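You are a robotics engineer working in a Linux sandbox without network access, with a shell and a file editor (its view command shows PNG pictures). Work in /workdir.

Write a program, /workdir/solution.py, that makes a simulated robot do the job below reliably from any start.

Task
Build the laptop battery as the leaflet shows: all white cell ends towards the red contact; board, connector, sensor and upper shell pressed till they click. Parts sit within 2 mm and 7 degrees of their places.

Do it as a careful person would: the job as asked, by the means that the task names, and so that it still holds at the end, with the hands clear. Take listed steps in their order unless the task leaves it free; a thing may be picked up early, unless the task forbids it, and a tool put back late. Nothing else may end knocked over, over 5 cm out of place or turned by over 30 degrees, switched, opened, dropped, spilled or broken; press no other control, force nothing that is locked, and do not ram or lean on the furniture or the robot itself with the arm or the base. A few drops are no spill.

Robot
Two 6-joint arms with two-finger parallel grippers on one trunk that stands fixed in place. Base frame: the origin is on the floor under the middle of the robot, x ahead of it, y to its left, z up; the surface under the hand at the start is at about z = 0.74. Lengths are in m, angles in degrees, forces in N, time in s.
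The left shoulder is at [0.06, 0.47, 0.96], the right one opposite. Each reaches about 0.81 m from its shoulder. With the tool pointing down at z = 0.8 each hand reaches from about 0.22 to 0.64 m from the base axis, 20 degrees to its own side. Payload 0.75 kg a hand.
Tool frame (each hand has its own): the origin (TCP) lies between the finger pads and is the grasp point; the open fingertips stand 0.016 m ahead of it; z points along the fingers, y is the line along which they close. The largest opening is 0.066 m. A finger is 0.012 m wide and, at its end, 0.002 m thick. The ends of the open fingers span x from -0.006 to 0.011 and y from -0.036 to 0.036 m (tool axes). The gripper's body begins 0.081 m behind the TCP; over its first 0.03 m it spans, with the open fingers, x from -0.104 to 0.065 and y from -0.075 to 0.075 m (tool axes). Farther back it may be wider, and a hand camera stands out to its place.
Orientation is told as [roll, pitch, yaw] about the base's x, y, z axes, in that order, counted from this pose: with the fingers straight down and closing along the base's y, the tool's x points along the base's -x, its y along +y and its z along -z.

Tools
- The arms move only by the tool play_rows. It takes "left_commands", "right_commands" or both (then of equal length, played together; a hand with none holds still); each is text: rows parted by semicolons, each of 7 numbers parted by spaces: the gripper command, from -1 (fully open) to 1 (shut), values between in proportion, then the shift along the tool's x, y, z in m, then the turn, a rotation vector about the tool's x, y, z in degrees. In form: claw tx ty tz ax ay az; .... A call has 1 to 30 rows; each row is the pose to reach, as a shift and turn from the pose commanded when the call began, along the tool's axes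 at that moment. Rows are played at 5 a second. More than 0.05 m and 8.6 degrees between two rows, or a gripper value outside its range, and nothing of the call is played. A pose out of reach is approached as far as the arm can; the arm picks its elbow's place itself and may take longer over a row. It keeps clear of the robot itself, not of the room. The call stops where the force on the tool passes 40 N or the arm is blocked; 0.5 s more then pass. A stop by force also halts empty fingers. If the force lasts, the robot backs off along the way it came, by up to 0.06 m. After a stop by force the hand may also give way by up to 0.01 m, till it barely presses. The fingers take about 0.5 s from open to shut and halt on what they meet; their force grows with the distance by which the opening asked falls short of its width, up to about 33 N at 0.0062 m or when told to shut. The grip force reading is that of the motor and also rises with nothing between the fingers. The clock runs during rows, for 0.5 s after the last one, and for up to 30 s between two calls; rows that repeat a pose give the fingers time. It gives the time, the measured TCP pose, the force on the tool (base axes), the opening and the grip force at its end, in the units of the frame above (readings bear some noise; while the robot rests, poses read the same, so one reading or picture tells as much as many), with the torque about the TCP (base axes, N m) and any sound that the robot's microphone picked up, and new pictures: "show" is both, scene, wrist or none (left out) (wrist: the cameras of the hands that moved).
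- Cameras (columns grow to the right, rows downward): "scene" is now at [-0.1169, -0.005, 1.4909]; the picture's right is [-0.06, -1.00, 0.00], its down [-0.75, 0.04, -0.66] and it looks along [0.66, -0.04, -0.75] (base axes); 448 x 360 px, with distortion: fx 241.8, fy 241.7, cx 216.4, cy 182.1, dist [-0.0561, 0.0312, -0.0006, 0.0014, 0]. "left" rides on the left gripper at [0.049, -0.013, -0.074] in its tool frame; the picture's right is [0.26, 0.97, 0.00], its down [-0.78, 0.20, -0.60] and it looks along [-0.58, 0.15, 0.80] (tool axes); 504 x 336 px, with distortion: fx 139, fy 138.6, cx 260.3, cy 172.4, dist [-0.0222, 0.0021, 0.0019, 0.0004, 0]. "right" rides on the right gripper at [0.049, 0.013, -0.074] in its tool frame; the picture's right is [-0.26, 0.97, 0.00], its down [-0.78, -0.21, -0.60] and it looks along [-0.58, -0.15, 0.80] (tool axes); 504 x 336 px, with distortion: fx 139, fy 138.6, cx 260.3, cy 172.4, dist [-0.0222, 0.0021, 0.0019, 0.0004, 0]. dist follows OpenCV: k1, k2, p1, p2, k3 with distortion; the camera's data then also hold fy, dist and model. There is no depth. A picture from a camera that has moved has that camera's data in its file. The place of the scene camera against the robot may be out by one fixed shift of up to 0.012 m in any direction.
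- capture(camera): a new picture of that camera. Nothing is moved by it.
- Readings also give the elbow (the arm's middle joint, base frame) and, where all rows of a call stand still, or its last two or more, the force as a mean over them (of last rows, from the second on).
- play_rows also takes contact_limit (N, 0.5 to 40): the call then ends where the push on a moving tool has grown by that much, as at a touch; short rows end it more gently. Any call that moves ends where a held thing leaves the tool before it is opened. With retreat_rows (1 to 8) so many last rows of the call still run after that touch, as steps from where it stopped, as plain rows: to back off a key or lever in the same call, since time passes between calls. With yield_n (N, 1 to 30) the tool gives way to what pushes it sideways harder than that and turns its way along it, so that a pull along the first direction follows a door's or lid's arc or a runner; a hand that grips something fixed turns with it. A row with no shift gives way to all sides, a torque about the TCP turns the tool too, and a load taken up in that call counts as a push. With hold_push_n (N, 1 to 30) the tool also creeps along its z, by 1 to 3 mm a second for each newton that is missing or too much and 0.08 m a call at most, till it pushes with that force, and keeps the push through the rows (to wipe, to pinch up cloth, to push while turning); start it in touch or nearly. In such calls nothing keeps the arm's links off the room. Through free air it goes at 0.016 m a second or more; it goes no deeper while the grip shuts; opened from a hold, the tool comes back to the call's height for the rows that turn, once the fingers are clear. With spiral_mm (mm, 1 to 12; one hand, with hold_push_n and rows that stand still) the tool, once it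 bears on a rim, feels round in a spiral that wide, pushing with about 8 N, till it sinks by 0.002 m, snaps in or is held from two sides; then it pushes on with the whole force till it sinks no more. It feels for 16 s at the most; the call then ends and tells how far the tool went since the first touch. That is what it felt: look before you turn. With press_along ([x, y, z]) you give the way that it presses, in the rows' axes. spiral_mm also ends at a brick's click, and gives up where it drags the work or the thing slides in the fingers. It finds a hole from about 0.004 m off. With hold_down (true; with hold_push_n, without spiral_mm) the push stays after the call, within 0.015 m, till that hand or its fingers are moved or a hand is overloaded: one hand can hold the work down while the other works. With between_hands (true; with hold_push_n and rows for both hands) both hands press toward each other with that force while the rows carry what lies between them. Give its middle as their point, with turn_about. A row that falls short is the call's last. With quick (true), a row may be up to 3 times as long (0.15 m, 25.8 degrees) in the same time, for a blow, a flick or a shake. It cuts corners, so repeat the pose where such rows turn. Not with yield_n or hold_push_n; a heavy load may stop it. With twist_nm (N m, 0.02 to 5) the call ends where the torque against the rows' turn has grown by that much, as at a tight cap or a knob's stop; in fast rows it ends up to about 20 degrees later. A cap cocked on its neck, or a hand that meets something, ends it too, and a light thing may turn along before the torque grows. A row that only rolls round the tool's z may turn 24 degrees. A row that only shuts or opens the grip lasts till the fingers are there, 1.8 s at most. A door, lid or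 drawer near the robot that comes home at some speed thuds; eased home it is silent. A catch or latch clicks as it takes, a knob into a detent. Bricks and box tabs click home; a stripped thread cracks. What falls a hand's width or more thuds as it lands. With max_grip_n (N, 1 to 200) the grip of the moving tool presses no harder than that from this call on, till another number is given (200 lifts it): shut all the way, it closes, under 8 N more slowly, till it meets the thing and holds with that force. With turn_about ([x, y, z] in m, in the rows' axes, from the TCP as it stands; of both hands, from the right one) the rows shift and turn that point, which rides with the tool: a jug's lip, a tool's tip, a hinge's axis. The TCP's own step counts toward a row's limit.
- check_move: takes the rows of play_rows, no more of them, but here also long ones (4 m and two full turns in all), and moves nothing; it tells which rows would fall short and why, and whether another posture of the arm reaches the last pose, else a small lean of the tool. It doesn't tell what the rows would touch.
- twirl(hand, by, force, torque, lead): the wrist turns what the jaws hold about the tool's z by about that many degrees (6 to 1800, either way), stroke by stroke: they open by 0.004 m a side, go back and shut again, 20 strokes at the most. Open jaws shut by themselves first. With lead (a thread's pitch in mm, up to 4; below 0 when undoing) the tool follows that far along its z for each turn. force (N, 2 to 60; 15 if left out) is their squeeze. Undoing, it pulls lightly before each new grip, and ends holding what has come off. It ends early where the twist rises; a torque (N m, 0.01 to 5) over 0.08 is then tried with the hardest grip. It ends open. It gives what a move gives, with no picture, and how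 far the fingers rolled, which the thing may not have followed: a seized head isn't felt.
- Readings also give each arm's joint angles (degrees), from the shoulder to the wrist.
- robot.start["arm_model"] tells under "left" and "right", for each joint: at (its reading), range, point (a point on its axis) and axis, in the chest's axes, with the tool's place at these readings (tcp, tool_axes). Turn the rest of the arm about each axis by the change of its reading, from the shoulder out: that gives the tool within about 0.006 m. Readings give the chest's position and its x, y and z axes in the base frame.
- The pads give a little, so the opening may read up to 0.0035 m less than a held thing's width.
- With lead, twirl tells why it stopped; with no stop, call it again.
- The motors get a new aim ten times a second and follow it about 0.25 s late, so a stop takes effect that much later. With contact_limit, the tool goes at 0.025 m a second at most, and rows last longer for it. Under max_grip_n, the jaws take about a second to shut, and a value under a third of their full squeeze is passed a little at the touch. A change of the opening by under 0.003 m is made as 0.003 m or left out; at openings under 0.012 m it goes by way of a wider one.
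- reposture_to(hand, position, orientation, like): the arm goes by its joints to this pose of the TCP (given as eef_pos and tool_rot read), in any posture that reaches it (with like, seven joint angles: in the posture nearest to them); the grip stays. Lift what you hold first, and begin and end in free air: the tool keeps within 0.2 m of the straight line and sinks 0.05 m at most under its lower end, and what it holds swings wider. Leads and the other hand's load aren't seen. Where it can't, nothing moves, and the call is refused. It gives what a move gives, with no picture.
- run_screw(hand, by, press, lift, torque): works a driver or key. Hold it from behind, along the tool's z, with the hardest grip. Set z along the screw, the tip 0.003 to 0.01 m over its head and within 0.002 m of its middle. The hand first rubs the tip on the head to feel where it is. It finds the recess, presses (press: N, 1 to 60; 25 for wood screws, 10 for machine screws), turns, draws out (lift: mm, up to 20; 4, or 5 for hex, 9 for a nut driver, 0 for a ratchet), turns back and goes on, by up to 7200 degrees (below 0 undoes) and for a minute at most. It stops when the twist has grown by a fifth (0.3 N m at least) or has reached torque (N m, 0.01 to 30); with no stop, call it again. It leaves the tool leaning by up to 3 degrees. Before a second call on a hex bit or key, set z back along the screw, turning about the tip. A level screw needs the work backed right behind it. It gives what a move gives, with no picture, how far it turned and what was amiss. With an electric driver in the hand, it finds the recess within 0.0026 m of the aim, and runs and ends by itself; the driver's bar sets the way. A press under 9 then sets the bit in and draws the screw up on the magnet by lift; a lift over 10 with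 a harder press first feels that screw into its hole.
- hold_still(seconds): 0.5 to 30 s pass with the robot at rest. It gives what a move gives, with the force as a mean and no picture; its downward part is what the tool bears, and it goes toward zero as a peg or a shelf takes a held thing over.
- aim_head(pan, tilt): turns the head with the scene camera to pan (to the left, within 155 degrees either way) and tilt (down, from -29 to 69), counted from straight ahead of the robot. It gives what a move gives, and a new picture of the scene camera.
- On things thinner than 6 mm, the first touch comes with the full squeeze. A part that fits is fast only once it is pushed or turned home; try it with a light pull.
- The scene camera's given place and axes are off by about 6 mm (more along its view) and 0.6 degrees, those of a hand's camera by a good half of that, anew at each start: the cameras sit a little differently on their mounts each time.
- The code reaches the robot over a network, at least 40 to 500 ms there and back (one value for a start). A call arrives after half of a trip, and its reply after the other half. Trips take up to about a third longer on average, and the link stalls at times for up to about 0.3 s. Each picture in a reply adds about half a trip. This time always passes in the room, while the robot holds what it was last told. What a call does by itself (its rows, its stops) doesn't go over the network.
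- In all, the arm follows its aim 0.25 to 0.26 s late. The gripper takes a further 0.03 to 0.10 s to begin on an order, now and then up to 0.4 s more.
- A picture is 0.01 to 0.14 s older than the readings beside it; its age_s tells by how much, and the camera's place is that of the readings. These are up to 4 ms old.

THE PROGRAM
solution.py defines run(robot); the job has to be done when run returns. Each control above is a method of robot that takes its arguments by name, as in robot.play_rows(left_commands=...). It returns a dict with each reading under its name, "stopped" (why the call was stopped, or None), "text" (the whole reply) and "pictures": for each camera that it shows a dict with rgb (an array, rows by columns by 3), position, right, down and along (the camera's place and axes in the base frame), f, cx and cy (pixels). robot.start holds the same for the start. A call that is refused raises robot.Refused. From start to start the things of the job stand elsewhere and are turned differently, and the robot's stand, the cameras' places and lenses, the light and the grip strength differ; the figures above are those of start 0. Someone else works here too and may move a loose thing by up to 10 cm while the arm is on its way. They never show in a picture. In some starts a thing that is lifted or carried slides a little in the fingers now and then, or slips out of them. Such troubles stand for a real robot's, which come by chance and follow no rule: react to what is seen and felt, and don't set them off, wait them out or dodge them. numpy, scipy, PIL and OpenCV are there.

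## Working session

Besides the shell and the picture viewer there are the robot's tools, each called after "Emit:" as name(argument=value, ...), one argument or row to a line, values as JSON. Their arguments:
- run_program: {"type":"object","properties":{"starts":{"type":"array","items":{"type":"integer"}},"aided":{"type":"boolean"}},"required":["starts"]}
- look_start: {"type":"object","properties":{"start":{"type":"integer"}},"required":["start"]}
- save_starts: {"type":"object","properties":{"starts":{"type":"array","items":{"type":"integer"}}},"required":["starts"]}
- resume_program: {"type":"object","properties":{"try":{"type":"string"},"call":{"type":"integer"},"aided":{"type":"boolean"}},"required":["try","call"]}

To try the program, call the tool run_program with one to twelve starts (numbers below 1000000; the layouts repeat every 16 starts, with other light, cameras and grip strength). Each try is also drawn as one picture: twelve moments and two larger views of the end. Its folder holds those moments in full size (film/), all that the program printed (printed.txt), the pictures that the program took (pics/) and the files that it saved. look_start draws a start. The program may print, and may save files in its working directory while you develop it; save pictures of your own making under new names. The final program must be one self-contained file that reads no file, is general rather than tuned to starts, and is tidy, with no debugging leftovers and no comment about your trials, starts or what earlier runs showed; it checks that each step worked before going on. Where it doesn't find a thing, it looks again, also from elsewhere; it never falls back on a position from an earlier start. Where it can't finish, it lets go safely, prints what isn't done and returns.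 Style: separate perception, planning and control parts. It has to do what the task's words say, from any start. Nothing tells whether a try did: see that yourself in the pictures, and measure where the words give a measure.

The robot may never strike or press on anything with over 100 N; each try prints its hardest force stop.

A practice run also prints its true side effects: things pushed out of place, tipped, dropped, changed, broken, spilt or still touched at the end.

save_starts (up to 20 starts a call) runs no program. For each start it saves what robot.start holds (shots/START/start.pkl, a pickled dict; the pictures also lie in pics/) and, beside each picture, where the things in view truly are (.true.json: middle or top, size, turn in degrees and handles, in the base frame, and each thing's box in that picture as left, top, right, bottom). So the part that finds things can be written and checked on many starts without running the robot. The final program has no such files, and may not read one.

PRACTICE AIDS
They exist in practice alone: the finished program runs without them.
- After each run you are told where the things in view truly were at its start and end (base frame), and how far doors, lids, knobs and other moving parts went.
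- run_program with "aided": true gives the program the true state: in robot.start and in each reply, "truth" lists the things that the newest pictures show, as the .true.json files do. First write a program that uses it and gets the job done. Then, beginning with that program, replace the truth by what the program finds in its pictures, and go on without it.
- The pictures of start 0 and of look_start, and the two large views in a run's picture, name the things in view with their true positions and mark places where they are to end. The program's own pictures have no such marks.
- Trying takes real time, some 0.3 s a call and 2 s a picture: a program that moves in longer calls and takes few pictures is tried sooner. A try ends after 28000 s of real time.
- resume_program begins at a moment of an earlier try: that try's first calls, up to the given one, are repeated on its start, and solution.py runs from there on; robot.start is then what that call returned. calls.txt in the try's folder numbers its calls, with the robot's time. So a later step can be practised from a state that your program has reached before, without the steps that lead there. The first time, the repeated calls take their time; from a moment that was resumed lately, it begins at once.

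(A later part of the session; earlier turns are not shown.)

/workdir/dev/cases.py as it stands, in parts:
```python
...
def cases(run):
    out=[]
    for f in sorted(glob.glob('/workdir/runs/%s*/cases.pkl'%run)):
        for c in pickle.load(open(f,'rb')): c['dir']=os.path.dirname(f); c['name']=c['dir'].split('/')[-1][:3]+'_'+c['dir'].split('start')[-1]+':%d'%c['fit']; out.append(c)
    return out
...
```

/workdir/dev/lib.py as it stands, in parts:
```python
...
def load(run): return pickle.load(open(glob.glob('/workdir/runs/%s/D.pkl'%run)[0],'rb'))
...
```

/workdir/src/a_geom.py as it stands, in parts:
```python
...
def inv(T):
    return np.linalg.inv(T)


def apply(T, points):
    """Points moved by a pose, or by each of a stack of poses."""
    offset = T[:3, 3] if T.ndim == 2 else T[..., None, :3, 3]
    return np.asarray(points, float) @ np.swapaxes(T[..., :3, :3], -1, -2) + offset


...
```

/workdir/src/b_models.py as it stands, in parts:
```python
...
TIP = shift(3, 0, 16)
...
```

```bash
cd /workdir && cat src/e_kin.py src/g_arm.py
```

```text
# ======================================================================================
# Kinematics, and where the tool truly is
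# ======================================================================================

class Chain:
    """Kinematics of one arm. The joints are waist, shoulder, elbow, forearm roll, wrist
    pitch and wrist roll; all functions take stacks of postures or poses."""

    UPPER, FORE, HAND = np.array([59.5, 0.0, 300.0]), 300.0, 200.0
    LOW = np.array([-170, -100, 24, -170, 10, -171])
    HIGH = np.array([170, 69.3, 148, 170, 122, 171])
    WEIGHT = np.array([1, 2, 1, 1, 1, 1])
    STIFFNESS = np.array([0.75, 4.6, 4.0, 0.18, 0.65, 0.18])  # N m for each degree

    def __init__(self, shoulder):
        self.shoulder = np.asarray(shoulder, float)

    @staticmethod
    def spin(axis, angles):
        c, s = np.cos(np.radians(angles)), np.sin(np.radians(angles))
        i, j = (axis + 1) % 3, (axis + 2) % 3
        R = np.zeros(np.shape(angles) + (3, 3))
        R[..., axis, axis], R[..., i, i], R[..., j, j], R[..., j, i], R[..., i, j] = 1, c, c, s, -s
        return R

    def forward(self, q):
        q = np.moveaxis(np.asarray(q, float), -1, 0)
        waist = self.spin(2, q[0])
        fore = waist @ self.spin(1, q[1] + q[2])
        R = fore @ self.spin(2, q[3]) @ self.spin(1, q[4]) @ self.spin(2, q[5])
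        T = np.zeros(R.shape[:-2] + (4, 4))
        T[..., :3, :3], T[..., 3, 3] = R, 1
        T[..., :3, 3] = (self.shoulder + waist @ self.spin(1, q[1]) @ self.UPPER
                         + self.FORE * fore[..., 2] + self.HAND * R[..., 2])
        return T

    def inverse(self, T):
        """Postures for tool poses. A pose beyond the reach gives an elbow below its range."""
        R = T[..., :3, :3]
        x, y, z = np.moveaxis(T[..., :3, 3] - self.HAND * R[..., 2] - self.shoulder, -1, 0)
        upper, offset = np.linalg.norm(self.UPPER), np.arctan2(self.UPPER[0], self.UPPER[2])
        cos = ((x * x + y * y + z * z - upper ** 2 - self.FORE ** 2) / (2 * upper * self.FORE)).clip(-1, 1)
        bend = np.arccos(cos)
        lift = np.arctan2(np.hypot(x, y), z) - np.arctan2(self.FORE * np.sin(bend), upper + self.FORE * cos)
        waist, shoulder, elbow = np.degrees([np.arctan2(y, x), lift - offset, bend + offset])
        M = np.swapaxes(self.spin(2, waist) @ self.spin(1, shoulder + elbow), -1, -2) @ R
        wrist = np.degrees([np.arctan2(M[..., 1, 2], M[..., 0, 2]), np.arccos(M[..., 2, 2].clip(-1, 1)),
                            np.arctan2(M[..., 2, 1], -M[..., 2, 0])])
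        return np.stack([waist, shoulder, elbow, *wrist], -1)

    def give(self, q, force):
        """How far the joints give way when the fingertips push with a force."""
        tips = (self.forward(q + 0.01 * np.r_[np.zeros((1, 6)), np.eye(6)]) @ TIP)[:, :3, 3]
        return (tips[1:] - tips[0]) / np.radians(0.01) / 1000 @ force / self.STIFFNESS

    def margin(self, q):
        """Degrees that are left to the nearest joint limit; those of the shoulder count double."""
        return (np.minimum(q - self.LOW, self.HIGH - q) * self.WEIGHT).min(-1)

    def limited(self, q):
        return np.clip(q, self.LOW - 3 / self.WEIGHT, self.HIGH + 2 / self.WEIGHT ** 2)


class Calibration:
    """A Kalman filter for how the true tool pose differs from the read one: joint offsets, a
    shift of the shoulder and of the tool, sag, and a rest that holds only near one posture."""

    LASTING = np.array([1.4, 0.4, 0.5, 3.0, 2.5, 2.5, 10.0, 10.0, 3.0, 1.0, 0.7, 1.0, 0.4, 0.4, 0.5])
    LOCAL = np.array([0.7, 0.7, 0.7, 0.3, 0.3, 0.3])

    def __init__(self, chain):
        self.chain, self.q = chain, np.zeros(6)
        self.x = np.zeros(21)
        self.P = np.diag(np.r_[self.LASTING, self.LOCAL] ** 2)

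    @staticmethod
    def offsets(q, x):
        upper, fore, hand = np.sin(np.radians([q[..., 1], q[..., 1] + q[..., 2], q[..., 1] + q[..., 2] + q[..., 4]]))
        load = np.stack([0 * fore, 0.6 * (upper + fore) - 1, fore - 1, 0 * fore, hand, 0 * fore], -1)
        return x[:6] + load * x[[12, 12, 13, 13, 14, 14]]

    def tool(self, q, x=None):
        """The true tool pose at these joint readings."""
        x = self.x if x is None else x
        return shift(x[6:9]) @ self.chain.forward(q + self.offsets(q, x)) @ shift(x[9:12]) @ from_vector(x[15:])

    def posture(self, T):
        """The joint readings at which the tool truly has that pose."""
        x = self.x
        q = self.chain.inverse(shift(-x[6:9]) @ T @ inv(shift(x[9:12]) @ from_vector(x[15:])))
        return q - self.offsets(q - self.offsets(q, x), x)

    def margin(self, T):
        return self.chain.margin(self.posture(T))

    def move_to(self, q):
        keep = np.r_[np.ones(15), np.full(6, np.exp(-np.linalg.norm((q - self.q) / [20, 20, 30, 60, 60, 90])))]
        self.q, self.x = q, self.x * keep
        self.P = self.P * np.outer(keep, keep) + np.diag(np.r_[np.zeros(15), self.LOCAL ** 2] * (1 - keep ** 2))

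    def jacobian(self):
        back = inv(self.tool(self.q))
        return np.array([to_vector(back @ self.tool(self.q, self.x + 0.01 * e)) for e in np.eye(21)]).T * 100

    def doubt(self):
        """A matrix that turns six unit normal numbers into an error of the tool pose."""
        J = self.jacobian()
        return np.linalg.cholesky(J @ self.P @ J.T + np.eye(6) * 0.02 ** 2)

    def learn(self, found, covariance):
        """Take in what a picture told about those six numbers."""
        gain = self.P @ self.jacobian().T @ np.linalg.inv(self.doubt()).T
        self.x = self.x + gain @ found
        self.P = self.P - gain @ (np.eye(6) - covariance) @ gain.T


class Lag:
    """A Kalman filter for how far each joint rests from its command: it sags under the arm's
    weight, and friction holds it back against the way that it last went."""

    USUAL = np.array([[0, 0, 0.08, 0], [0, -1.0, 0.15, 0.85], [0, -0.4, 0.2, 0.2],
                      [0, 0, 0.12, 0], [0, -0.1, 0.23, 0], [0, 0, 0.14, 0]])
    DOUBT = np.array([[0.1, 0, 0.1, 0], [0.2, 0.7, 0.1, 0.3], [0.2, 0.4, 0.1, 0.15],
                      [0.1, 0, 0.1, 0], [0.2, 0.3, 0.1, 0], [0.1, 0, 0.1, 0]])

    def __init__(self):
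        self.x, self.P = self.USUAL.copy(), self.DOUBT[:, None] ** 2 * np.eye(4)

    @staticmethod
    def terms(q, way):
        upper, fore, hand = np.sin(np.radians([q[1] + 11, q[1] + q[2], q[1] + q[2] + q[4]]))
        load = np.array([0, 0.7 * upper + 0.3 * fore, fore, 0, hand, 0])
        return np.c_[np.ones(6), load, way, way * load]

    def expected(self, q, way):
        return (self.terms(q, way) * self.x).sum(1)

    def learn(self, q, way, lag, travelled):
        self.P = self.P + np.diag([1, 0, 0.05, 0]) * (0.07 ** 2 + 0.1 ** 2 * min(travelled / 20, 1))
        terms = self.terms(q, way)
        spread = np.einsum("jab,jb->ja", self.P, terms)
        gain = spread / ((spread * terms).sum(1, keepdims=True) + 0.15 ** 2)
        self.x = self.x + gain * np.clip(lag - self.expected(q, way), -1, 1)[:, None]
        self.P = self.P - gain[:, :, None] * spread[:, None]
# ======================================================================================
# Control of one arm
# ======================================================================================

class Trouble(Exception):
    """A step did not go as planned."""


class Ear:
    """A catch snaps as it takes and pops as it lets go. Counts those that hold."""

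    def __init__(self):
        self.caught, self.clicked, self.popped_at = 0, False, np.zeros(3)

    def hear(self, text, spot):
        for sound in re.findall("snap|click|pop", " ".join(re.findall("heard.*", text))):
            self.clicked = sound != "pop"
            self.caught += 1 if self.clicked else -1
            self.popped_at = self.popped_at if self.clicked else spot


class Arm:
    """Moves one arm so that its tool truly gets where it is wanted, and takes its pictures."""

    def __init__(self, robot, side, ear):
        self.robot, self.ear, self.side, self.sign = robot, ear, side, 1 if side == "left" else -1
        shoulder = np.add(robot.start["chest position"], robot.start["arm_model"][side]["point"][1])
        self.chain = Chain(1000 * shoulder)
        self.calibration, self.lag = Calibration(self.chain), Lag()
        self.way, self.opening, self.command = np.zeros(6), OPEN, None
        self.gain, self.mishaps, self.other = 1.0, [], None
        self.read(robot.start)
        self.mount = inv(self.told) @ View(robot.start["pictures"][side]).told

    def read(self, reply):
        turned = Rotation.from_euler("xyz", reply[self.side + "_tool_rot"], degrees=True).as_matrix()
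        self.told = pose(turned, 1000 * np.array(reply[self.side + "_eef_pos"])) @ DOWN
        self.q = self.chain.inverse(self.told)
        self.gap = 1000 * reply[self.side + "_finger_gap"]
        self.force = np.linalg.norm(reply[self.side + "_wrist_force"])
        self.calibration.move_to(self.q)
        self.ear.hear(reply["text"], self.told[:3, 3])
        self.reply = reply

    @property
    def tool(self):
        return self.calibration.tool(self.q)

    def solids(self):
        return fingers(self.tool, self.gap) + [(BODY, self.tool)]

    def anchor(self):
        """Rows count from the commanded pose, which is known only after a move to a given pose."""
        for _ in range(4):
            command = self.chain.forward(self.chain.limited(self.q + self.lag.expected(self.q, np.zeros(6))))
            angles = Rotation.from_matrix((command @ DOWN)[:3, :3]).as_euler("xyz", degrees=True)
            try:
                self.read(self.robot.reposture_to(hand=self.side, position=command[:3, 3] / 1000, orientation=angles,
                                                  like=self.reply[self.side + "_joint angles"]))
                self.command, self.way = command, np.zeros(6)
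                return
            except self.robot.Refused:
                note("ANCHOR REFUSED")  #dev
                self.play([shift((10, 0, 12) @ self.told[:3, :3])])
        raise Trouble("the %s arm cannot get free" % self.side)

    def play(self, steps, **extra):
        rows = ";".join("%.4f %.6f %.6f %.6f %.4f %.4f %.4f" % (1 - 2 * self.opening / OPEN, *v[:3] / 1000, *v[3:])
                        for v in map(to_vector, steps))
        try:
            self.read(self.robot.play_rows(**{self.side + "_commands": rows}, **extra))
        except self.robot.Refused as refusal:
            raise Trouble("a move of the %s arm was refused: %s" % (self.side, refusal))

    def commands(self, postures):
        """Commanded poses, near enough to each other, that make up for sag and friction."""
        poses, last = [self.command], self.q
        for q in postures:
            self.way = np.where(abs(q - last) > 0.04, np.sign(q - last), self.way)
            goal = self.chain.limited(q + self.lag.expected(q, self.way))
            poses += between(poses[-1], self.chain.forward(goal), 48, 8.4)
            last = q
        return poses[1:]

    def run(self, postures, rest=1, free=True, show=False):
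        """Pass through joint postures. In free air, the rest of the lag is learnt."""
        if self.command is None:
            self.anchor()
        start, poses = self.q, self.commands(postures)
        poses += [poses[-1] if poses else self.command] * (rest + show)
        while poses:
            now, poses = poses[:20], poses[20:]
            self.play(inv(self.command) @ now, **{"show": "wrist"} if show and not poses else {})
            self.command = now[-1]
            trace_call(self, free)  #dev
            stopped = self.reply["stopped"]
            if stopped:
                self.other.command, self.other.gap = None, 1000 * self.reply[self.other.side + "_finger_gap"]
            if stopped or "out of reach" in self.reply["text"]:
                self.command, free = None, False
                if len(postures) and (stopped or poses or distance(self.told, now[-1])[0] > 25):
                    self.mishaps.append(self.tool)
                    raise Trouble("the %s arm was stopped" % self.side)
        if free and len(postures):
            self.lag.learn(self.q, self.way, self.chain.inverse(self.command) - self.q, abs(self.q - start).max())
        return self.view() if show else None

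    def view(self):
        picture = self.reply["pictures"].get(self.side) or self.robot.capture(camera=self.side)["pictures"][self.side]
        view = View(picture, self.gain)
        view.arm, view.q, view.gap = self, self.q, self.gap
        trace_view(view)  #dev
        return self.place(view)

    def place(self, view):
        """Give one of this arm's pictures its pose, by what is now known of the arm."""
        self.calibration.move_to(view.q)
        view.tool = self.calibration.tool(view.q)
        view.pose = view.tool @ self.mount
        return view

    def move(self, goal, step=30.0, **how):
        return self.run(self.calibration.posture(np.array(between(self.tool, goal, step))), **how)

    def bear(self, goal, force, rows=2, **how):
        """Aim for a pose and, as far as something is in the way, push on it with a force."""
        q = self.calibration.posture(goal)
        start = self.q if self.command is None else self.chain.inverse(self.command) - self.lag.expected(self.q, self.way)
        end = q + self.chain.give(q, force)
        return self.run(start + np.linspace(0, 1, rows + 1)[1:, None] * (end - start), free=False, **how)

    def relax(self):
        """Stay in place and push on nothing."""
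        self.way = np.zeros(6)
        self.run([self.q], free=False)

    def miss(self, goal, point=TIP):
        """From where a point of the tool is to where it would be at the goal."""
        return (goal @ point)[:3, 3] - (self.tool @ point)[:3, 3]

    def settle(self, goal, tolerance=0.8, point=TIP, tries=4, free=True):
        """The joints stick and slip, so a pose is approached again until it is met."""
        for _ in range(tries):
            if np.linalg.norm(self.miss(goal, point) / tolerance) < 1:
                return
            self.move(goal, free=free)

    def grip(self, opening, rest=3, show=False):
        self.opening = opening
        return self.run([], rest, show=show)
```

```bash
cd /workdir && cat dev/lib.py | head -80; cat dev/fits.py; grep -n "cell" runs/023_start146/printed.txt | head; sed -n 425,434p runs/023_start146/calls.txt | cut -c1-300
```

```text
import glob,pickle,sys,time,os,json
sys.path.insert(0,'/workdir/dev')
for _f in sorted(glob.glob('/workdir/src/[a-z]_*.py')): exec(compile(open(_f).read(),_f,'exec'))
from mont import mont,bgr,zoom
np.set_printoptions(suppress=True,linewidth=200,precision=2)
if 'TABLE_TONE' not in globals(): TABLE_TONE=np.array([125.,132,138])
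def overlay(view,bodies,others=(),crop=None,z=4,gamma=0.6,reach=400,col=(0,255,0)):
    o=Outline(view,bodies,others,reach)
    px=o.locate(o.edges(bodies))[0] if len(o.edge) else np.zeros((0,2))
    if crop is None:
        lo=np.maximum(px.min(0)-8,0).astype(int); hi=np.minimum(px.max(0)+8,[view.width,view.height]).astype(int); crop=(*lo,*hi)
    im=bgr({'rgb':view.rgb.clip(0,255).astype(np.uint8)},crop,z,False,gamma)
    for u,v in (px-crop[:2]+.5)*z:
        if 0<=u<im.shape[1] and 0<=v<im.shape[0]: im[int(v),int(u)]=col
    return im
def load(run): return pickle.load(open(glob.glob('/workdir/runs/%s/D.pkl'%run)[0],'rb'))
def pic(d): return d['o']['pictures'][d['side']]
def trace_fit(*a): pass
def trace_call(*a): pass
def note(*a): pass
def survey(s):
    D=load('012_start%d'%s); views=[]
    for d in D['views']:
        v=View(d['pic']); v.pose,v.tool,v.gap,v.q,v.side=d['pose'],d['tool'],d['gap'],d['q'],d['side']; views.append(v)
    S=View(D['scene']); S.rgb*=table_gain(S,D['shell'])
    for vs in(views[:9],views[9:]):
        g=np.median([table_gain(v,D['shell']) for v in vs[:4]],0)
        for v in vs: v.rgb*=g
    return D,views,S
def truth_pose(t):
    T=shift(np.array(t['centre'])*1000); n=t['name']
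    if 'contact' in n: return T@turn(Z,t['yaw'])
    if n in('control board','connector','heat sensor'): return T@turn(Z,t['yaw']+270)@turn(Y,t['tilt'])
    return T@turn(Z,t['yaw']+90)@turn(X,0)
def truth_parts(s):
    names={k.name:k for k in KINDS}; seen={}
    for f in sorted(glob.glob('/workdir/shots/%d/pics/*.true.json'%(s%16))):
        for t in json.load(open(f))['things']:
            if t['name'] in names: seen[tuple(t['centre'])]=(names[t['name']],truth_pose(t))
    return list(seen.values())

SHELL_AT=lambda s:np.array([448+50*(s%16 in(9,10,11)),[-40,60,-90,60,160,10,110,10,-40,-40,60,60,-40,-40,110,60][s%16],740.])
class FakeArm:
    def __init__(s,side):
        s.side,s.sign=side,1 if side=='left' else -1; s.chain=Chain([60,470*s.sign,960]); s.calibration=Calibration(s.chain); s.opening=66; s.mishaps=[]
        s.q=s.calibration.posture(pointing([300,380*s.sign,1010],-30*s.sign))
    def solids(s): return []
    tool=property(lambda s:s.calibration.tool(s.q))
def describe(T):
    return 'lean %.0f'%np.degrees(np.arccos(-T[2,2]))
def load_state(run,k):
    S=pickle.load(open(glob.glob('/workdir/runs/%s*/st/%d.pkl'%(run,k))[0],'rb')); B=Bench(); B.shell,B.play=S['shell'],S['play']
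    B.clutter=Clutter.__new__(Clutter); B.clutter.__dict__.update(S['clutter'])
    for d in S['parts']:
        p=Part(KINDS[d['kind']],d['lying']); p.__dict__.update(d,kind=p.kind); p.place=None if d['place'] is None else p.kind.places[d['place']]; B.parts.append(p)
    arms=[FakeArm('left'),FakeArm('right')]
    arms[1].other,arms[0].other=arms
    for a,d in zip(arms,S['arms']): a.calibration.x,a.calibration.P,a.calibration.q=d['cal']; a.mount=d['mount']
    return B,arms,Planner(B,arms)
def trace_case(*a): pass
import sys,glob,cv2
from mont import mont
ims=[]
for a in sys.argv[1:]:
    if '_' in a: run=glob.glob('/workdir/runs/%s*/fit'%a)[0]; continue
    i,j=map(int,(a.split('-')*2)[:2]) if '-' in a else (int(a),int(a))
    ims+=[cv2.imread('%s/%03d.jpg'%(run,k)) for k in range(i,j+1)]
ims=[i for i in ims if i is not None]
mont(ims,min(5,len(ims)),'v/a.png')
1:Stopped: the battery cell could not be fitted.
2:Not done: battery cell, upper battery shell.
425 960.2 s play_rows
426 961.3 s play_rows
427 962.5 s play_rows
428 963.6 s play_rows
429 965.5 s play_rows
430 966.8 s play_rows
431 968.7 s play_rows
432 973.9 s play_rows
433 976.4 s play_rows
434 981.5 s play_rows
```

```bash
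cd /workdir && dev/py dev/fits.py 023_start146 182-183 188-189 229-230
```

```text
(no output)
```

View /workdir/v/a.png

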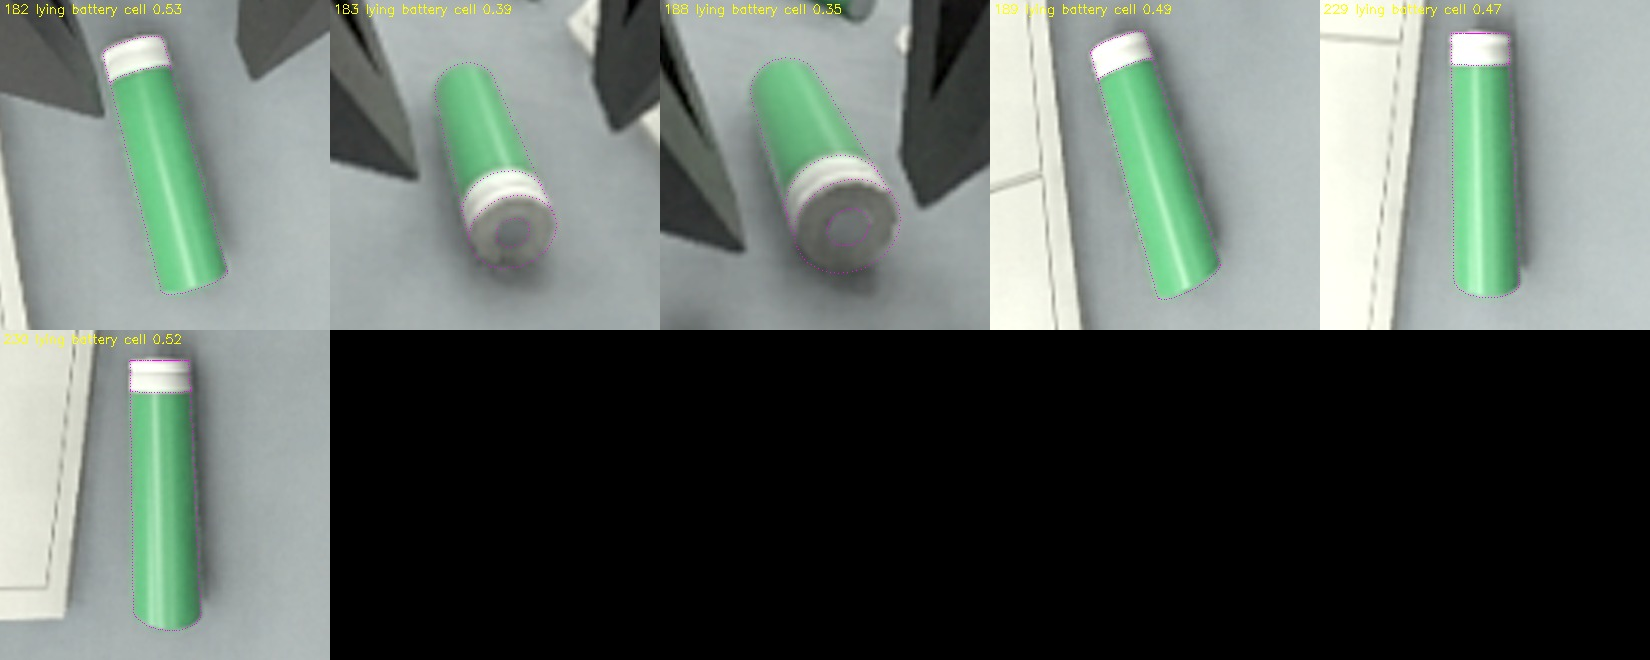

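```bash
cd /workdir && cat dev/trace.py | head -120; ls runs/023_start146/st | sort -n | tail -50 | tr '\n' ' '
```

```text
import pickle, time, os
np.set_printoptions(suppress=True,linewidth=220,precision=2)
TR=dict(calls=[],fits=[],t0=time.time(),ims=[],n=0,verbose=True)
def trace_call(arm,free):
    TR['calls'].append((arm.side,arm.chain.inverse(arm.command),arm.q.copy(),arm.way.copy(),free,arm.reply['t'],np.r_[arm.reply[arm.side+'_wrist_force'],arm.reply[arm.side+'_wrist_torque']],arm.gap,arm.opening))
    TR['t']=arm.reply['t']
    txt=[l for l in arm.reply['text'].split('\n') if any(k in l for k in('sound','click','thud','crack','heard'))]
    if txt: note('SOUND',txt)
    if arm.reply['stopped']: note('STOPPED',str(arm.reply['stopped'])[:160].replace('\n',' '))
    if 'out of reach' in arm.reply['text']: note('SHORT',[l[:170] for l in arm.reply['text'].split('\n') if 'out of reach' in l])
    if truth_of(arm.reply): TR['truth']=truth_of(arm.reply)
def fmt(a):
    if hasattr(a,'_fields'): return ' '.join('%s %.1f'%x for x in zip(a._fields,a))
    if isinstance(a,np.ndarray): return '['+' '.join('%.1f'%x for x in a.ravel())+']'
    if isinstance(a,list) and a and isinstance(a[0],tuple): return ' '.join('('+','.join(str(x) if not isinstance(x,(float,np.floating)) else '%g'%round(float(x),2) for x in t)+')' for t in a)
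    return str(a)
def note(*a):
    with open('log.txt','a') as f: print('[%d %.0f]'%(TR['robot']._n,TR.get('t',0)),*map(fmt,a),file=f)
def trace_start(job):
    TR['robot']=job.rig.robot; TR['job']=job
    if 'dev_start' in globals(): dev_start(job)
def state_of(job):
    B=job.bench
    return dict(n=TR['robot']._n,shell=B.shell,play=B.play,clutter=B.clutter.__dict__,
        parts=[dict(p.__dict__,kind=KINDS.index(p.kind),holder=None,place=None if p.place is None else [q is p.place for q in p.kind.places].index(True)) for p in B.parts],
        arms=[dict(cal=(a.calibration.x,a.calibration.P,a.calibration.q),lag=(a.lag.x,a.lag.P),mount=a.mount,gain=a.gain,way=a.way,opening=a.opening,command=a.command) for a in job.rig.arms])
def trace_step(job,kind,place):
    k=[p is place for _,p in job.steps].index(True); note('=== STEP',k,kind.name,'cpu %.0f'%time.process_time())
    os.makedirs('st',exist_ok=True); pickle.dump(state_of(job),open('st/%d.pkl'%k,'wb'))
def picture_of(view,bodies,others=(),label='',size=330,focus=None):
    o=Outline(view,bodies,others,400)
    px=o.locate(o.edges(bodies))[0] if len(o.edge) else np.array([[0,0],[view.width,view.height]])
    lo,hi=px.min(0)-10,px.max(0)+10
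    if focus is not None: lo,hi=focus[:2],focus[2:]
    c,h=(np.add(lo,hi))/2,max(np.subtract(hi,lo).max()/2,35); z=size/(2*h)
    M=np.array([[-z,0,size/2+z*c[0]],[0,-z,size/2+z*c[1]]])
    im=cv2.warpAffine(view.rgb.clip(0,255).astype(np.uint8)[:,:,::-1],M,(size,size),flags=cv2.INTER_CUBIC)
    im=((im/255.)**.7*255).astype(np.uint8)
    for u,v in px@M[:,:2].T+M[:,2]:
        if 0<=u<size-1 and 0<=v<size-1: im[int(v+.5),int(u+.5)]=(255,0,255)
    cv2.putText(im,label,(3,13),0,.42,(0,255,255),1)
    return im
def keep_image(im):
    os.makedirs('fit',exist_ok=True); cv2.imwrite('fit/%03d.jpg'%TR['n'],im,[cv2.IMWRITE_JPEG_QUALITY,92]); TR['n']+=1
def trace_fit(tag,fit,*more):
    if not TR['verbose']: return
    view,place,others=fit.sights[-1]
    note(' fit',TR['n'],tag,'agr %.2f len %d'%(fit.agreement,fit.length),fit.x[:6],*more)
    keep_image(picture_of(view,place(fit.x),others,'%d %s %.2f'%(TR['n'],tag,fit.agreement)))
def trace_end():
    pickle.dump(TR['calls'],open('calls.pkl','wb')); note('real %.0f cpu %.0f'%(time.time()-TR['t0'],time.process_time()))
def truth_of(o):
    t=o.get('truth',[]); return t['things'] if isinstance(t,dict) else t
def truth_pose(t):
    T=shift(np.array(t['centre'])*1000); n=t['name']
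    if 'contact' in n: return T@turn(Z,t['yaw'])
    if n in('control board','connector','heat sensor'): return T@turn(Z,t['yaw']+270)@turn(Y,t['tilt'])
    return T@turn(Z,t['yaw']+90)@turn(X,0)
LIMIT,STEP_LIMIT=3200,600
class Enough(BaseException): pass
def trace_view(view): view.n=TR['robot']._n; view.truth=truth_of(view.arm.reply); view.side=view.arm.side; view.gain=view.arm.gain
def trace_move(job):
    if TR.get('t',0)>LIMIT or TR.get('t',0)-TR['t_step']>STEP_LIMIT: note('OUT OF TIME'); trace_end(); raise Enough
_step=trace_step
def trace_step(job,kind,place): TR['t_step']=TR.get('t',0); _step(job,kind,place)
_run=run
def run(robot):
    try: _run(robot)
    except Enough: print('out of time')
TR['cases']=[]
def true_frame(B):
    y=min((-90,-40,10,60,110,160),key=lambda y:abs(y-B.shell[1,3])); x=min((448,498),key=lambda x:abs(x-B.shell[0,3]))
    return B.shell@shift(-x,-y,-740)
def trace_case(B,part,views,spread,bodies,tag,T,seen):
    start=bodies(np.zeros(len(spread)),UPRIGHT)[0][1]; v=views[-1]; F=true_frame(B); true=None
    ts=[t for t in v.truth if t['name']==part.kind.name]
    if ts:
        t=min(ts,key=lambda t:np.linalg.norm(apply(F,np.array(t['centre'])*1000)-start[:3,3])); c=apply(F,np.array(t['centre'])*1000)
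        true=dict(t,at=c); d=T[:3,3]-c
        note('   truth',tag,'err',d,'tool',d@v.tool[:3,:3],'start off %.1f'%np.linalg.norm(start[:3,3]-c),'tilt',t['tilt'],'' if seen else 'UNSEEN')
    TR['cases'].append(dict(fit=TR['n']-1,tag=tag,kind=KINDS.index(part.kind),start=start,T=T,seen=seen,spread=np.array(spread),true=true,F=F,shell=B.shell,twins=part.twins,
        in_hand=part.in_hand,holder_gap=part.holder.gap if part.holder else None,others=[(KINDS.index(p.kind),p.pose) for p in B.parts if p is not part],
        views=[dict(n=w.n,side=w.side,pose=w.pose,tool=w.tool,gap=w.gap,gain=w.gain,q=w.q) for w in views]))
_end=trace_end
def trace_end(): pickle.dump(TR['cases'],open('cases.pkl','wb')); _end()
0.pkl 1.pkl 2.pkl 3.pkl 4.pkl 5.pkl 6.pkl 7.pkl 8.pkl 9.pkl 10.pkl 11.pkl 12.pkl 
```

```bash
cd /workdir && cat > /tmp/g.py <<'E'
from lib import *
C=pickle.load(open('runs/023_start146/cases.pkl','rb'))
for c in C:
    if c['fit'] in (182,188,189,191,229):
        v=c['views'][-1]; T=c['T']; print(c['fit'],'cell',T[:3,3],'axis',T[:3,1],'true',c['true']['at'],c['true']['yaw'],'\n tool',v['tool'][:3,3],'z',v['tool'][:3,2],'y',v['tool'][:3,1],'q',v['q'], 'tip in cell',apply(inv(T),(v['tool']@TIP)[:3,3]))
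E
dev/py /tmp/g.py; cat src/b_models.py | sed -n 1,178p
```

```text
182 cell [621.63 -47.89 746.92] axis [-0.03  1.   -0.01] true [621. -49. 749.] -88.0 
 tool [591.13 -70.6  794.38] z [ 0.46  0.34 -0.82] y [0.87 0.01 0.49] q [ 35.45  55.3   58.67   2.1   32.02 120.08] tip in cell [-23.86 -13.91  35.29]
188 cell [620.7  -49.81 748.34] axis [-0.02  1.   -0.01] true [621. -49. 749.] -88.0 
 tool [611.01 -90.55 768.95] z [ 0.28  0.49 -0.83] y [-0.94 -0.03 -0.33] q [ 28.17  63.57  46.66  27.67  43.66 -83.18] tip in cell [ -5.53 -35.44   5.55]
189 cell [643.83 -32.13 747.51] axis [-0.14  0.99 -0.03] true [643. -33. 749.] -81.0 
 tool [593.24 -82.52 796.04] z [ 0.48  0.18 -0.86] y [0.87 0.02 0.49] q [ 37.28  57.01  53.25 -12.19  41.83 132.13] tip in cell [-49.75 -39.45  32.64]
191 cell [659.92 145.96 748.36] axis [ 0.43 -0.9  -0.03] true [659. 148. 749.] 115.0 
 tool [637.97 169.98 770.07] z [ 0.41 -0.16 -0.9 ] y [-0.86 -0.4  -0.32] q [ -27.25   61.11   48.7     2.11   45.32 -143.88] tip in cell [  5.16 -23.48   7.38]
229 cell [642.56  -7.53 747.47] axis [-0.13  0.99 -0.02] true [642.  -9. 749.] -81.0 
 tool [613.21 -72.07 803.76] z [ 0.64  0.37 -0.67] y [0.58 0.33 0.74] q [ 35.68  54.13  65.36 -18.39  14.58 113.78] tip in cell [-27.33 -53.96  44.45]
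# ======================================================================================
# What the things look like. Every part has its origin in its middle and, when it is in
# place, the axes of the base frame. Tones are told against a table of TABLE_TONE.
# ======================================================================================

TABLE_TONE = np.array([130.0, 130.0, 130.0])
GREY, DARK, BLACK, METAL = (122, 121, 121), (58, 58, 58), (45, 44, 43), (200, 196, 190)
RED, WHITE, LABEL, PINK = (190, 72, 68), (222, 217, 206), (230, 230, 225), (185, 125, 140)
YELLOW, BLUE, ORANGE, GREEN = (205, 177, 55), (75, 115, 192), (225, 132, 65), (68, 156, 91)


def finger_shape(side):
    """One finger of a shut gripper in the tool frame; its inner face is toed in."""
    def inner(x, z):
        return x, side * (0.1 + 0.102 * (16 - z)), z

    def outer(x, z):
        return x, side * (1.5 + 0.44 * (16 - max(z, -38))), z

    face = [(7.8, 16), (-2.1, 16), (-24.6, -45), (18.1, -38)]
    loop = [(19 + 6.8 * np.cos(a), -51.5 + 6.8 * np.sin(a)) for a in np.radians([-90, -60, -30, 0, 25, 50])]
    shape = Shape().box((-19, 17.3), (side * 6.8, side * 24.5), (-85, -57), BLACK, False)
    for corners in (face + [(-25.6, -57), (18.1, -57)], loop + [face[3], (0, -57)]):
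        shape.hull([f(*corner) for corner in corners for f in (inner, outer)], BLACK)
    return shape.lines([(inner(*face[0]), inner(*face[1])), (inner(*face[1]), inner(*face[2])),
                        (inner(*face[0]), inner(*face[3])), (outer(*face[0]), outer(*face[3])),
                        (inner(*face[0]), outer(*face[0])), (inner(1, -0.8), inner(-17.6, -53.7)),
                        (inner(1, -0.8), inner(9, -42))])


OPEN, SHUT = 66.0, 0.15
DOWN = np.diag([-1.0, 1, -1, 1])
TIP = shift(3, 0, 16)
FINGERS = {side: finger_shape(side) for side in (-1, 1)}


def fingers(tool, gap):
    return [(shape, tool @ shift(0, side * gap / 2, 0)) for side, shape in FINGERS.items()]


def grey(tone):
    return tone, tone, tone


def shell_shape():
    """The lower shell; its origin is on the table under its middle."""
    shape = Shape().box((-28, 15.75), (-112, 112), (0, 2.05), grey(108), False)
    shape.box((15.75, 28), (-112, 112), (0, 2.05), grey(52), False)
    shape.box((28, 34), (-112, 112), (-1, 0), grey(75), False)
    for k in (-1, 1):
        shape.box((k * 26.65, k * 28), (-112, 112), (0, 9), grey(105), False)
        shape.box((-28, 28), (k * 110.65, k * 112), (0, 9), grey(105), False)
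        shape.box((k * 25, k * 26.65), (-110.65, 110.65), (0, 11.1), grey(112), False)
        shape.box((-26.65, 26.65), (k * 109.1, k * 110.65), (0, 11.1), grey(112), False)
        shape.box((-25, 15.75), (k * 107.55, k * 109.1), (2.05, 8.25), DARK if k > 0 else RED)
    for x, y, z in (28, 112, (0, 9)), (26.65, 110.65, (9, 11.1)), (25, 109.1, (2.05, 11.1)):
        shape.lines(Shape().box((-x, x), (-y, y), z, GREY).edges)
    shape.box((15.75, 18), (-109.1, 109.1), (2.05, 11), GREY)
    for y in (-102.2, -99.45), (-82.75, -79.95), (-75.15, -72.4), (-37.7, -34), (-2.1, 0.6), (101.45, 104.2):
        shape.box((18, 25), y, (2.05, 9.7), grey(110))
    for y in (-70, 0, 70):
        shape.box((-6.1, -3.1), (y - 32.65, y + 32.65), (2.05, 10.5), grey(135))
        for k, x in itertools.product((-1, 1), ((-25, -23.2), (13.95, 15.75))):
            shape.box(x, (y + k * 32.65, y + k * 31.1), (2.05, 4), grey(70))
    return shape


def nest_shape():
    shape = Shape().box((34.15, 39.55), (-113, 113), (0, 4.25), METAL)
    for k in (-1, 1):
        for x in (-34.15, 34.15), (34.15, 39.55):
            shape.box(x, (k * 113, k * 128), (0, 4.25), METAL)
        for x in (-34.15, -28.87), (28.87, 34.15):
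            shape.box(x, (k * 96.3, k * 113), (0, 4.25), METAL)
    return shape


SHELL, NEST = shell_shape(), nest_shape()
SHELL_SOLID = Shape().box((-28, 28), (-112, 112), (0, 11.1), GREY).box((-34, 39.5), (-128, 128), (0, 4.25), GREY)
TRUNK = Shape().box((-100, 145), (-600, 600), (600, 920), BLACK)
FLOOR, RIM, REST_HEIGHT = 2.05, 11.1, 6.0


UPRIGHT, FACE_UP, FACE_DOWN = np.eye(4), turn(Y, 90), turn(Y, -90)


def turned(rest, step=180, axis=Z):
    return [turn(axis, angle) @ rest for angle in range(0, 360, step)]


class Mark(collections.namedtuple("Mark", "colour height width length rests middle", defaults=[(0, 0, 0)])):
    """A patch of colour over the table, the ways in which a part may lie along it, and where it is on the part."""


class Kind:
    """A kind of part.
    places: where it goes in the lower shell (x, y, turn).
    marks: how it shows from afar as it is laid out, and how else after a fall.
    alike: turns that change nothing. twins: turns that change only its looks.
    mouth, tilt: how high over its seat it meets its neighbours, and how steeply it is led in.
    catch: how high over its seat it is held up till it is pressed and clicks; 0 if it has no catch.
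    plain: how plainly it shows against the lower shell, and so how far a picture of it there is trusted."""

    def __init__(self, name, shape, half, places, marks, alike=(UPRIGHT,), twins=(),
                 mouth=7.65, tilt=10.0, catch=0.0, base=FLOOR, plain=0.8):
        self.name, self.shape, self.half = name, shape, np.array(half, float)
        self.places = [shift(x, y, base + half[2]) @ turn(Z, angle) for x, y, angle in places]
        self.marks, self.alike, self.twins = marks, np.array(alike), np.array([UPRIGHT, *twins])
        self.mouth, self.tilt, self.catch, self.plain = mouth, tilt, catch, plain
        self.cloud = self.half * np.array(list(itertools.product((-1, 1), np.linspace(-1, 1, 3 + int(half[1] / 8)), (-1, 1))))
        self.solid = Shape().hull(np.concatenate(shape.corners).clip(-self.half, self.half), GREY)

    def height(self, T):
        """How high its middle is over the ground when it is turned so."""
        return self.half[2] if self is CELL else np.abs(T[2, :3]) @ self.half


def contact(name, colour, places, glare=0.0, plain=0.4):
    """Bright things look a little larger than they are, by their glare."""
    shape = Shape().box(*np.outer(np.add((2, 20, 9), glare), (-1, 1)), colour)
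    for k in (-1, 1):
        shape.patch((2 + glare) * k, (-16, 16), (-4.5, 4.5), grey(150))
    marks = Mark(colour, 22, 6, 40, [UPRIGHT]), Mark(colour, 6, 18, 40, [FACE_UP])
    return Kind(name, shape, (2, 20, 9), [(-4.6, y, 90) for y in places], marks, alike=turned(UPRIGHT),
                mouth=RIM - FLOOR, plain=plain)


CHIPS = -32.0, 0.0, 32.0


def board_shape():
    shape = Shape().box((-1, 1), (-50, 50), (-4.4, 9), YELLOW).box((-3.1, 3.1), (-50, 50), (-9, -4.4), grey(68))
    for k, y in itertools.product((-1, 1), CHIPS):
        shape.box((k, 2.55 * k), (y - 6.9, y + 6.9), (-2.2, 6), grey(78))
    return shape


PIN_PITCH = 4.1


def connector_shape():
    shape = Shape().box((-3, 3), (-17, 17), (-12, 12), BLUE)
    for y in PIN_PITCH * np.arange(-3, 4):
        shape.box((-2, 2), (y - 0.8, y + 0.8), (12, 12.02), (200, 180, 130), False)
    return shape


def sensor_shape():
    return Shape().box((-3.3, 3.3), (-8.3, 8.3), (-9.3, 9.3), ORANGE).patch(-3.3, (-5.2, 5.2), (-2.7, 5.9), (190, 185, 180))


def cell_shape():
    return Rod(9, (-32.5, -23.7, 32.5), (WHITE, GREEN)).disc(0, 0.39, grey(160)).disc(-1, 0.84, grey(160))


def lid_shape():
    shape = Shape().box((-28, 28), (-112, 112), (-7.5, 7.5), grey(114))
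    return shape.patch((-20.05, 14.15), (-25.4, 95.15), 7.5, LABEL).patch((17.8, 25.3), (-72.4, -37.7), 7.5, BLACK)


MINUS = contact("minus contact", grey(50), [105], plain=0.2)
BRIDGE = contact("bridge contact", WHITE, [35, -35], 0.13)
PLUS = contact("plus contact", RED, [-105])
BOARD = Kind("control board", board_shape(), (3.1, 50, 9), [(21.5, 51.0, 0)],
             [Mark(YELLOW, 7, 14, 100, turned(FACE_UP), (0, 0, 2))], twins=[turn(X, 180)], tilt=4.0, catch=1.0)
CONNECTOR = Kind("connector", connector_shape(), (3, 17, 12), [(21.5, -55.05, 0)],
                 [Mark(BLUE, 7, 24, 34, [FACE_UP]), Mark(BLUE, 20, 8, 34, [UPRIGHT])], twins=[turn(X, 180)], catch=4.0)
SENSOR = Kind("heat sensor", sensor_shape(), (3, 8, 9), [(21.5, -91.1, 0)],
              [Mark(ORANGE, 7, 18, 18, turned(FACE_UP, 90)), Mark(ORANGE, 7, 18, 18, turned(FACE_DOWN, 90)[:2] + [UPRIGHT])],
              twins=[turn(X, a) for a in (90, 180, 270)], tilt=17.0, catch=1.0)
CELL = Kind("battery cell", cell_shape(), (9, 32.5, 9),
            [(x, y, 0) for x in (6.35, -15.55) for y in (70, 0, -70)], [Mark(GREEN, 11, 18, 56, turned(UPRIGHT), (0, 4.4, 0))],
            alike=turned(UPRIGHT, 10, Y), twins=[shift(0, 8.8, 0) @ turn(Z, 180)], mouth=18.0, tilt=7.0)
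LID = Kind("upper battery shell", lid_shape(), (28, 112, 7.5), [(0, 0, 0)],
           [Mark(LABEL, 15, 34, 120, turned(UPRIGHT), (-3, 35, 7.5))], twins=[shift(-5.9, 69.75, 0) @ turn(Z, 180)],
           mouth=17.0, tilt=0.7, catch=1.0, base=9.0)
CONTACTS = MINUS, BRIDGE, PLUS
KINDS = *CONTACTS, BOARD, CONNECTOR, SENSOR, CELL, LID
```

```bash
cd /workdir && grep -n "STEP\|STOPPED\|TROUBLE\|pop\|MEND\|pull\|SHORT" runs/023_start155/log.txt | cut -c1-220; cat runs/023_start155/printed.txt | head -30
```

```text
25:[33 103] === STEP 0 minus contact cpu 47
73:[77 208] === STEP 1 bridge contact cpu 58
121:[117 290] === STEP 2 bridge contact cpu 67
169:[153 373] === STEP 3 plus contact cpu 74
199:[180 422] === STEP 4 control board cpu 78
284:[252 555] === STEP 5 connector cpu 95
367:[310 655] STOPPED stopped in row 2 (right hand): the force on the tool passed its limit at 40 N (the readings are from after the stop); the commanded pose is now the measured one
368:[310 655] TROUBLE the right arm was stopped
450:[382 765] === STEP 6 heat sensor cpu 114
516:[457 892] === STEP 7 battery cell cpu 123
550:[475 931] === STEP 8 battery cell cpu 129
584:[495 968] === STEP 9 battery cell cpu 137
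618:[512 1006] === STEP 10 battery cell cpu 145
652:[531 1046] === STEP 11 battery cell cpu 151
708:[555 1099] === STEP 12 battery cell cpu 160
724:[562 1113] TROUBLE the fingers have not got the battery cell
751:[572 1129] TROUBLE the fingers have not got the battery cell
753:[574 1132] TROUBLE the battery cell cannot be picked up
782:[594 1189] STOPPED stopped in row 6 (left hand): the force on the tool passed its limit at 40 N (the readings are from after the stop); the commanded pose is now the measured one
783:[594 1189] TROUBLE the left arm was stopped
795:[600 1202] STOPPED stopped in row 3 (left hand): the force on the tool passed its limit at 40 N (the readings are from after the stop); the commanded pose is now the measured one
796:[600 1202] TROUBLE the left arm was stopped
798:[603 1206] TROUBLE the battery cell cannot be picked up
867:[667 1351] === STEP 13 upper battery shell cpu 187
The battery is built.
```

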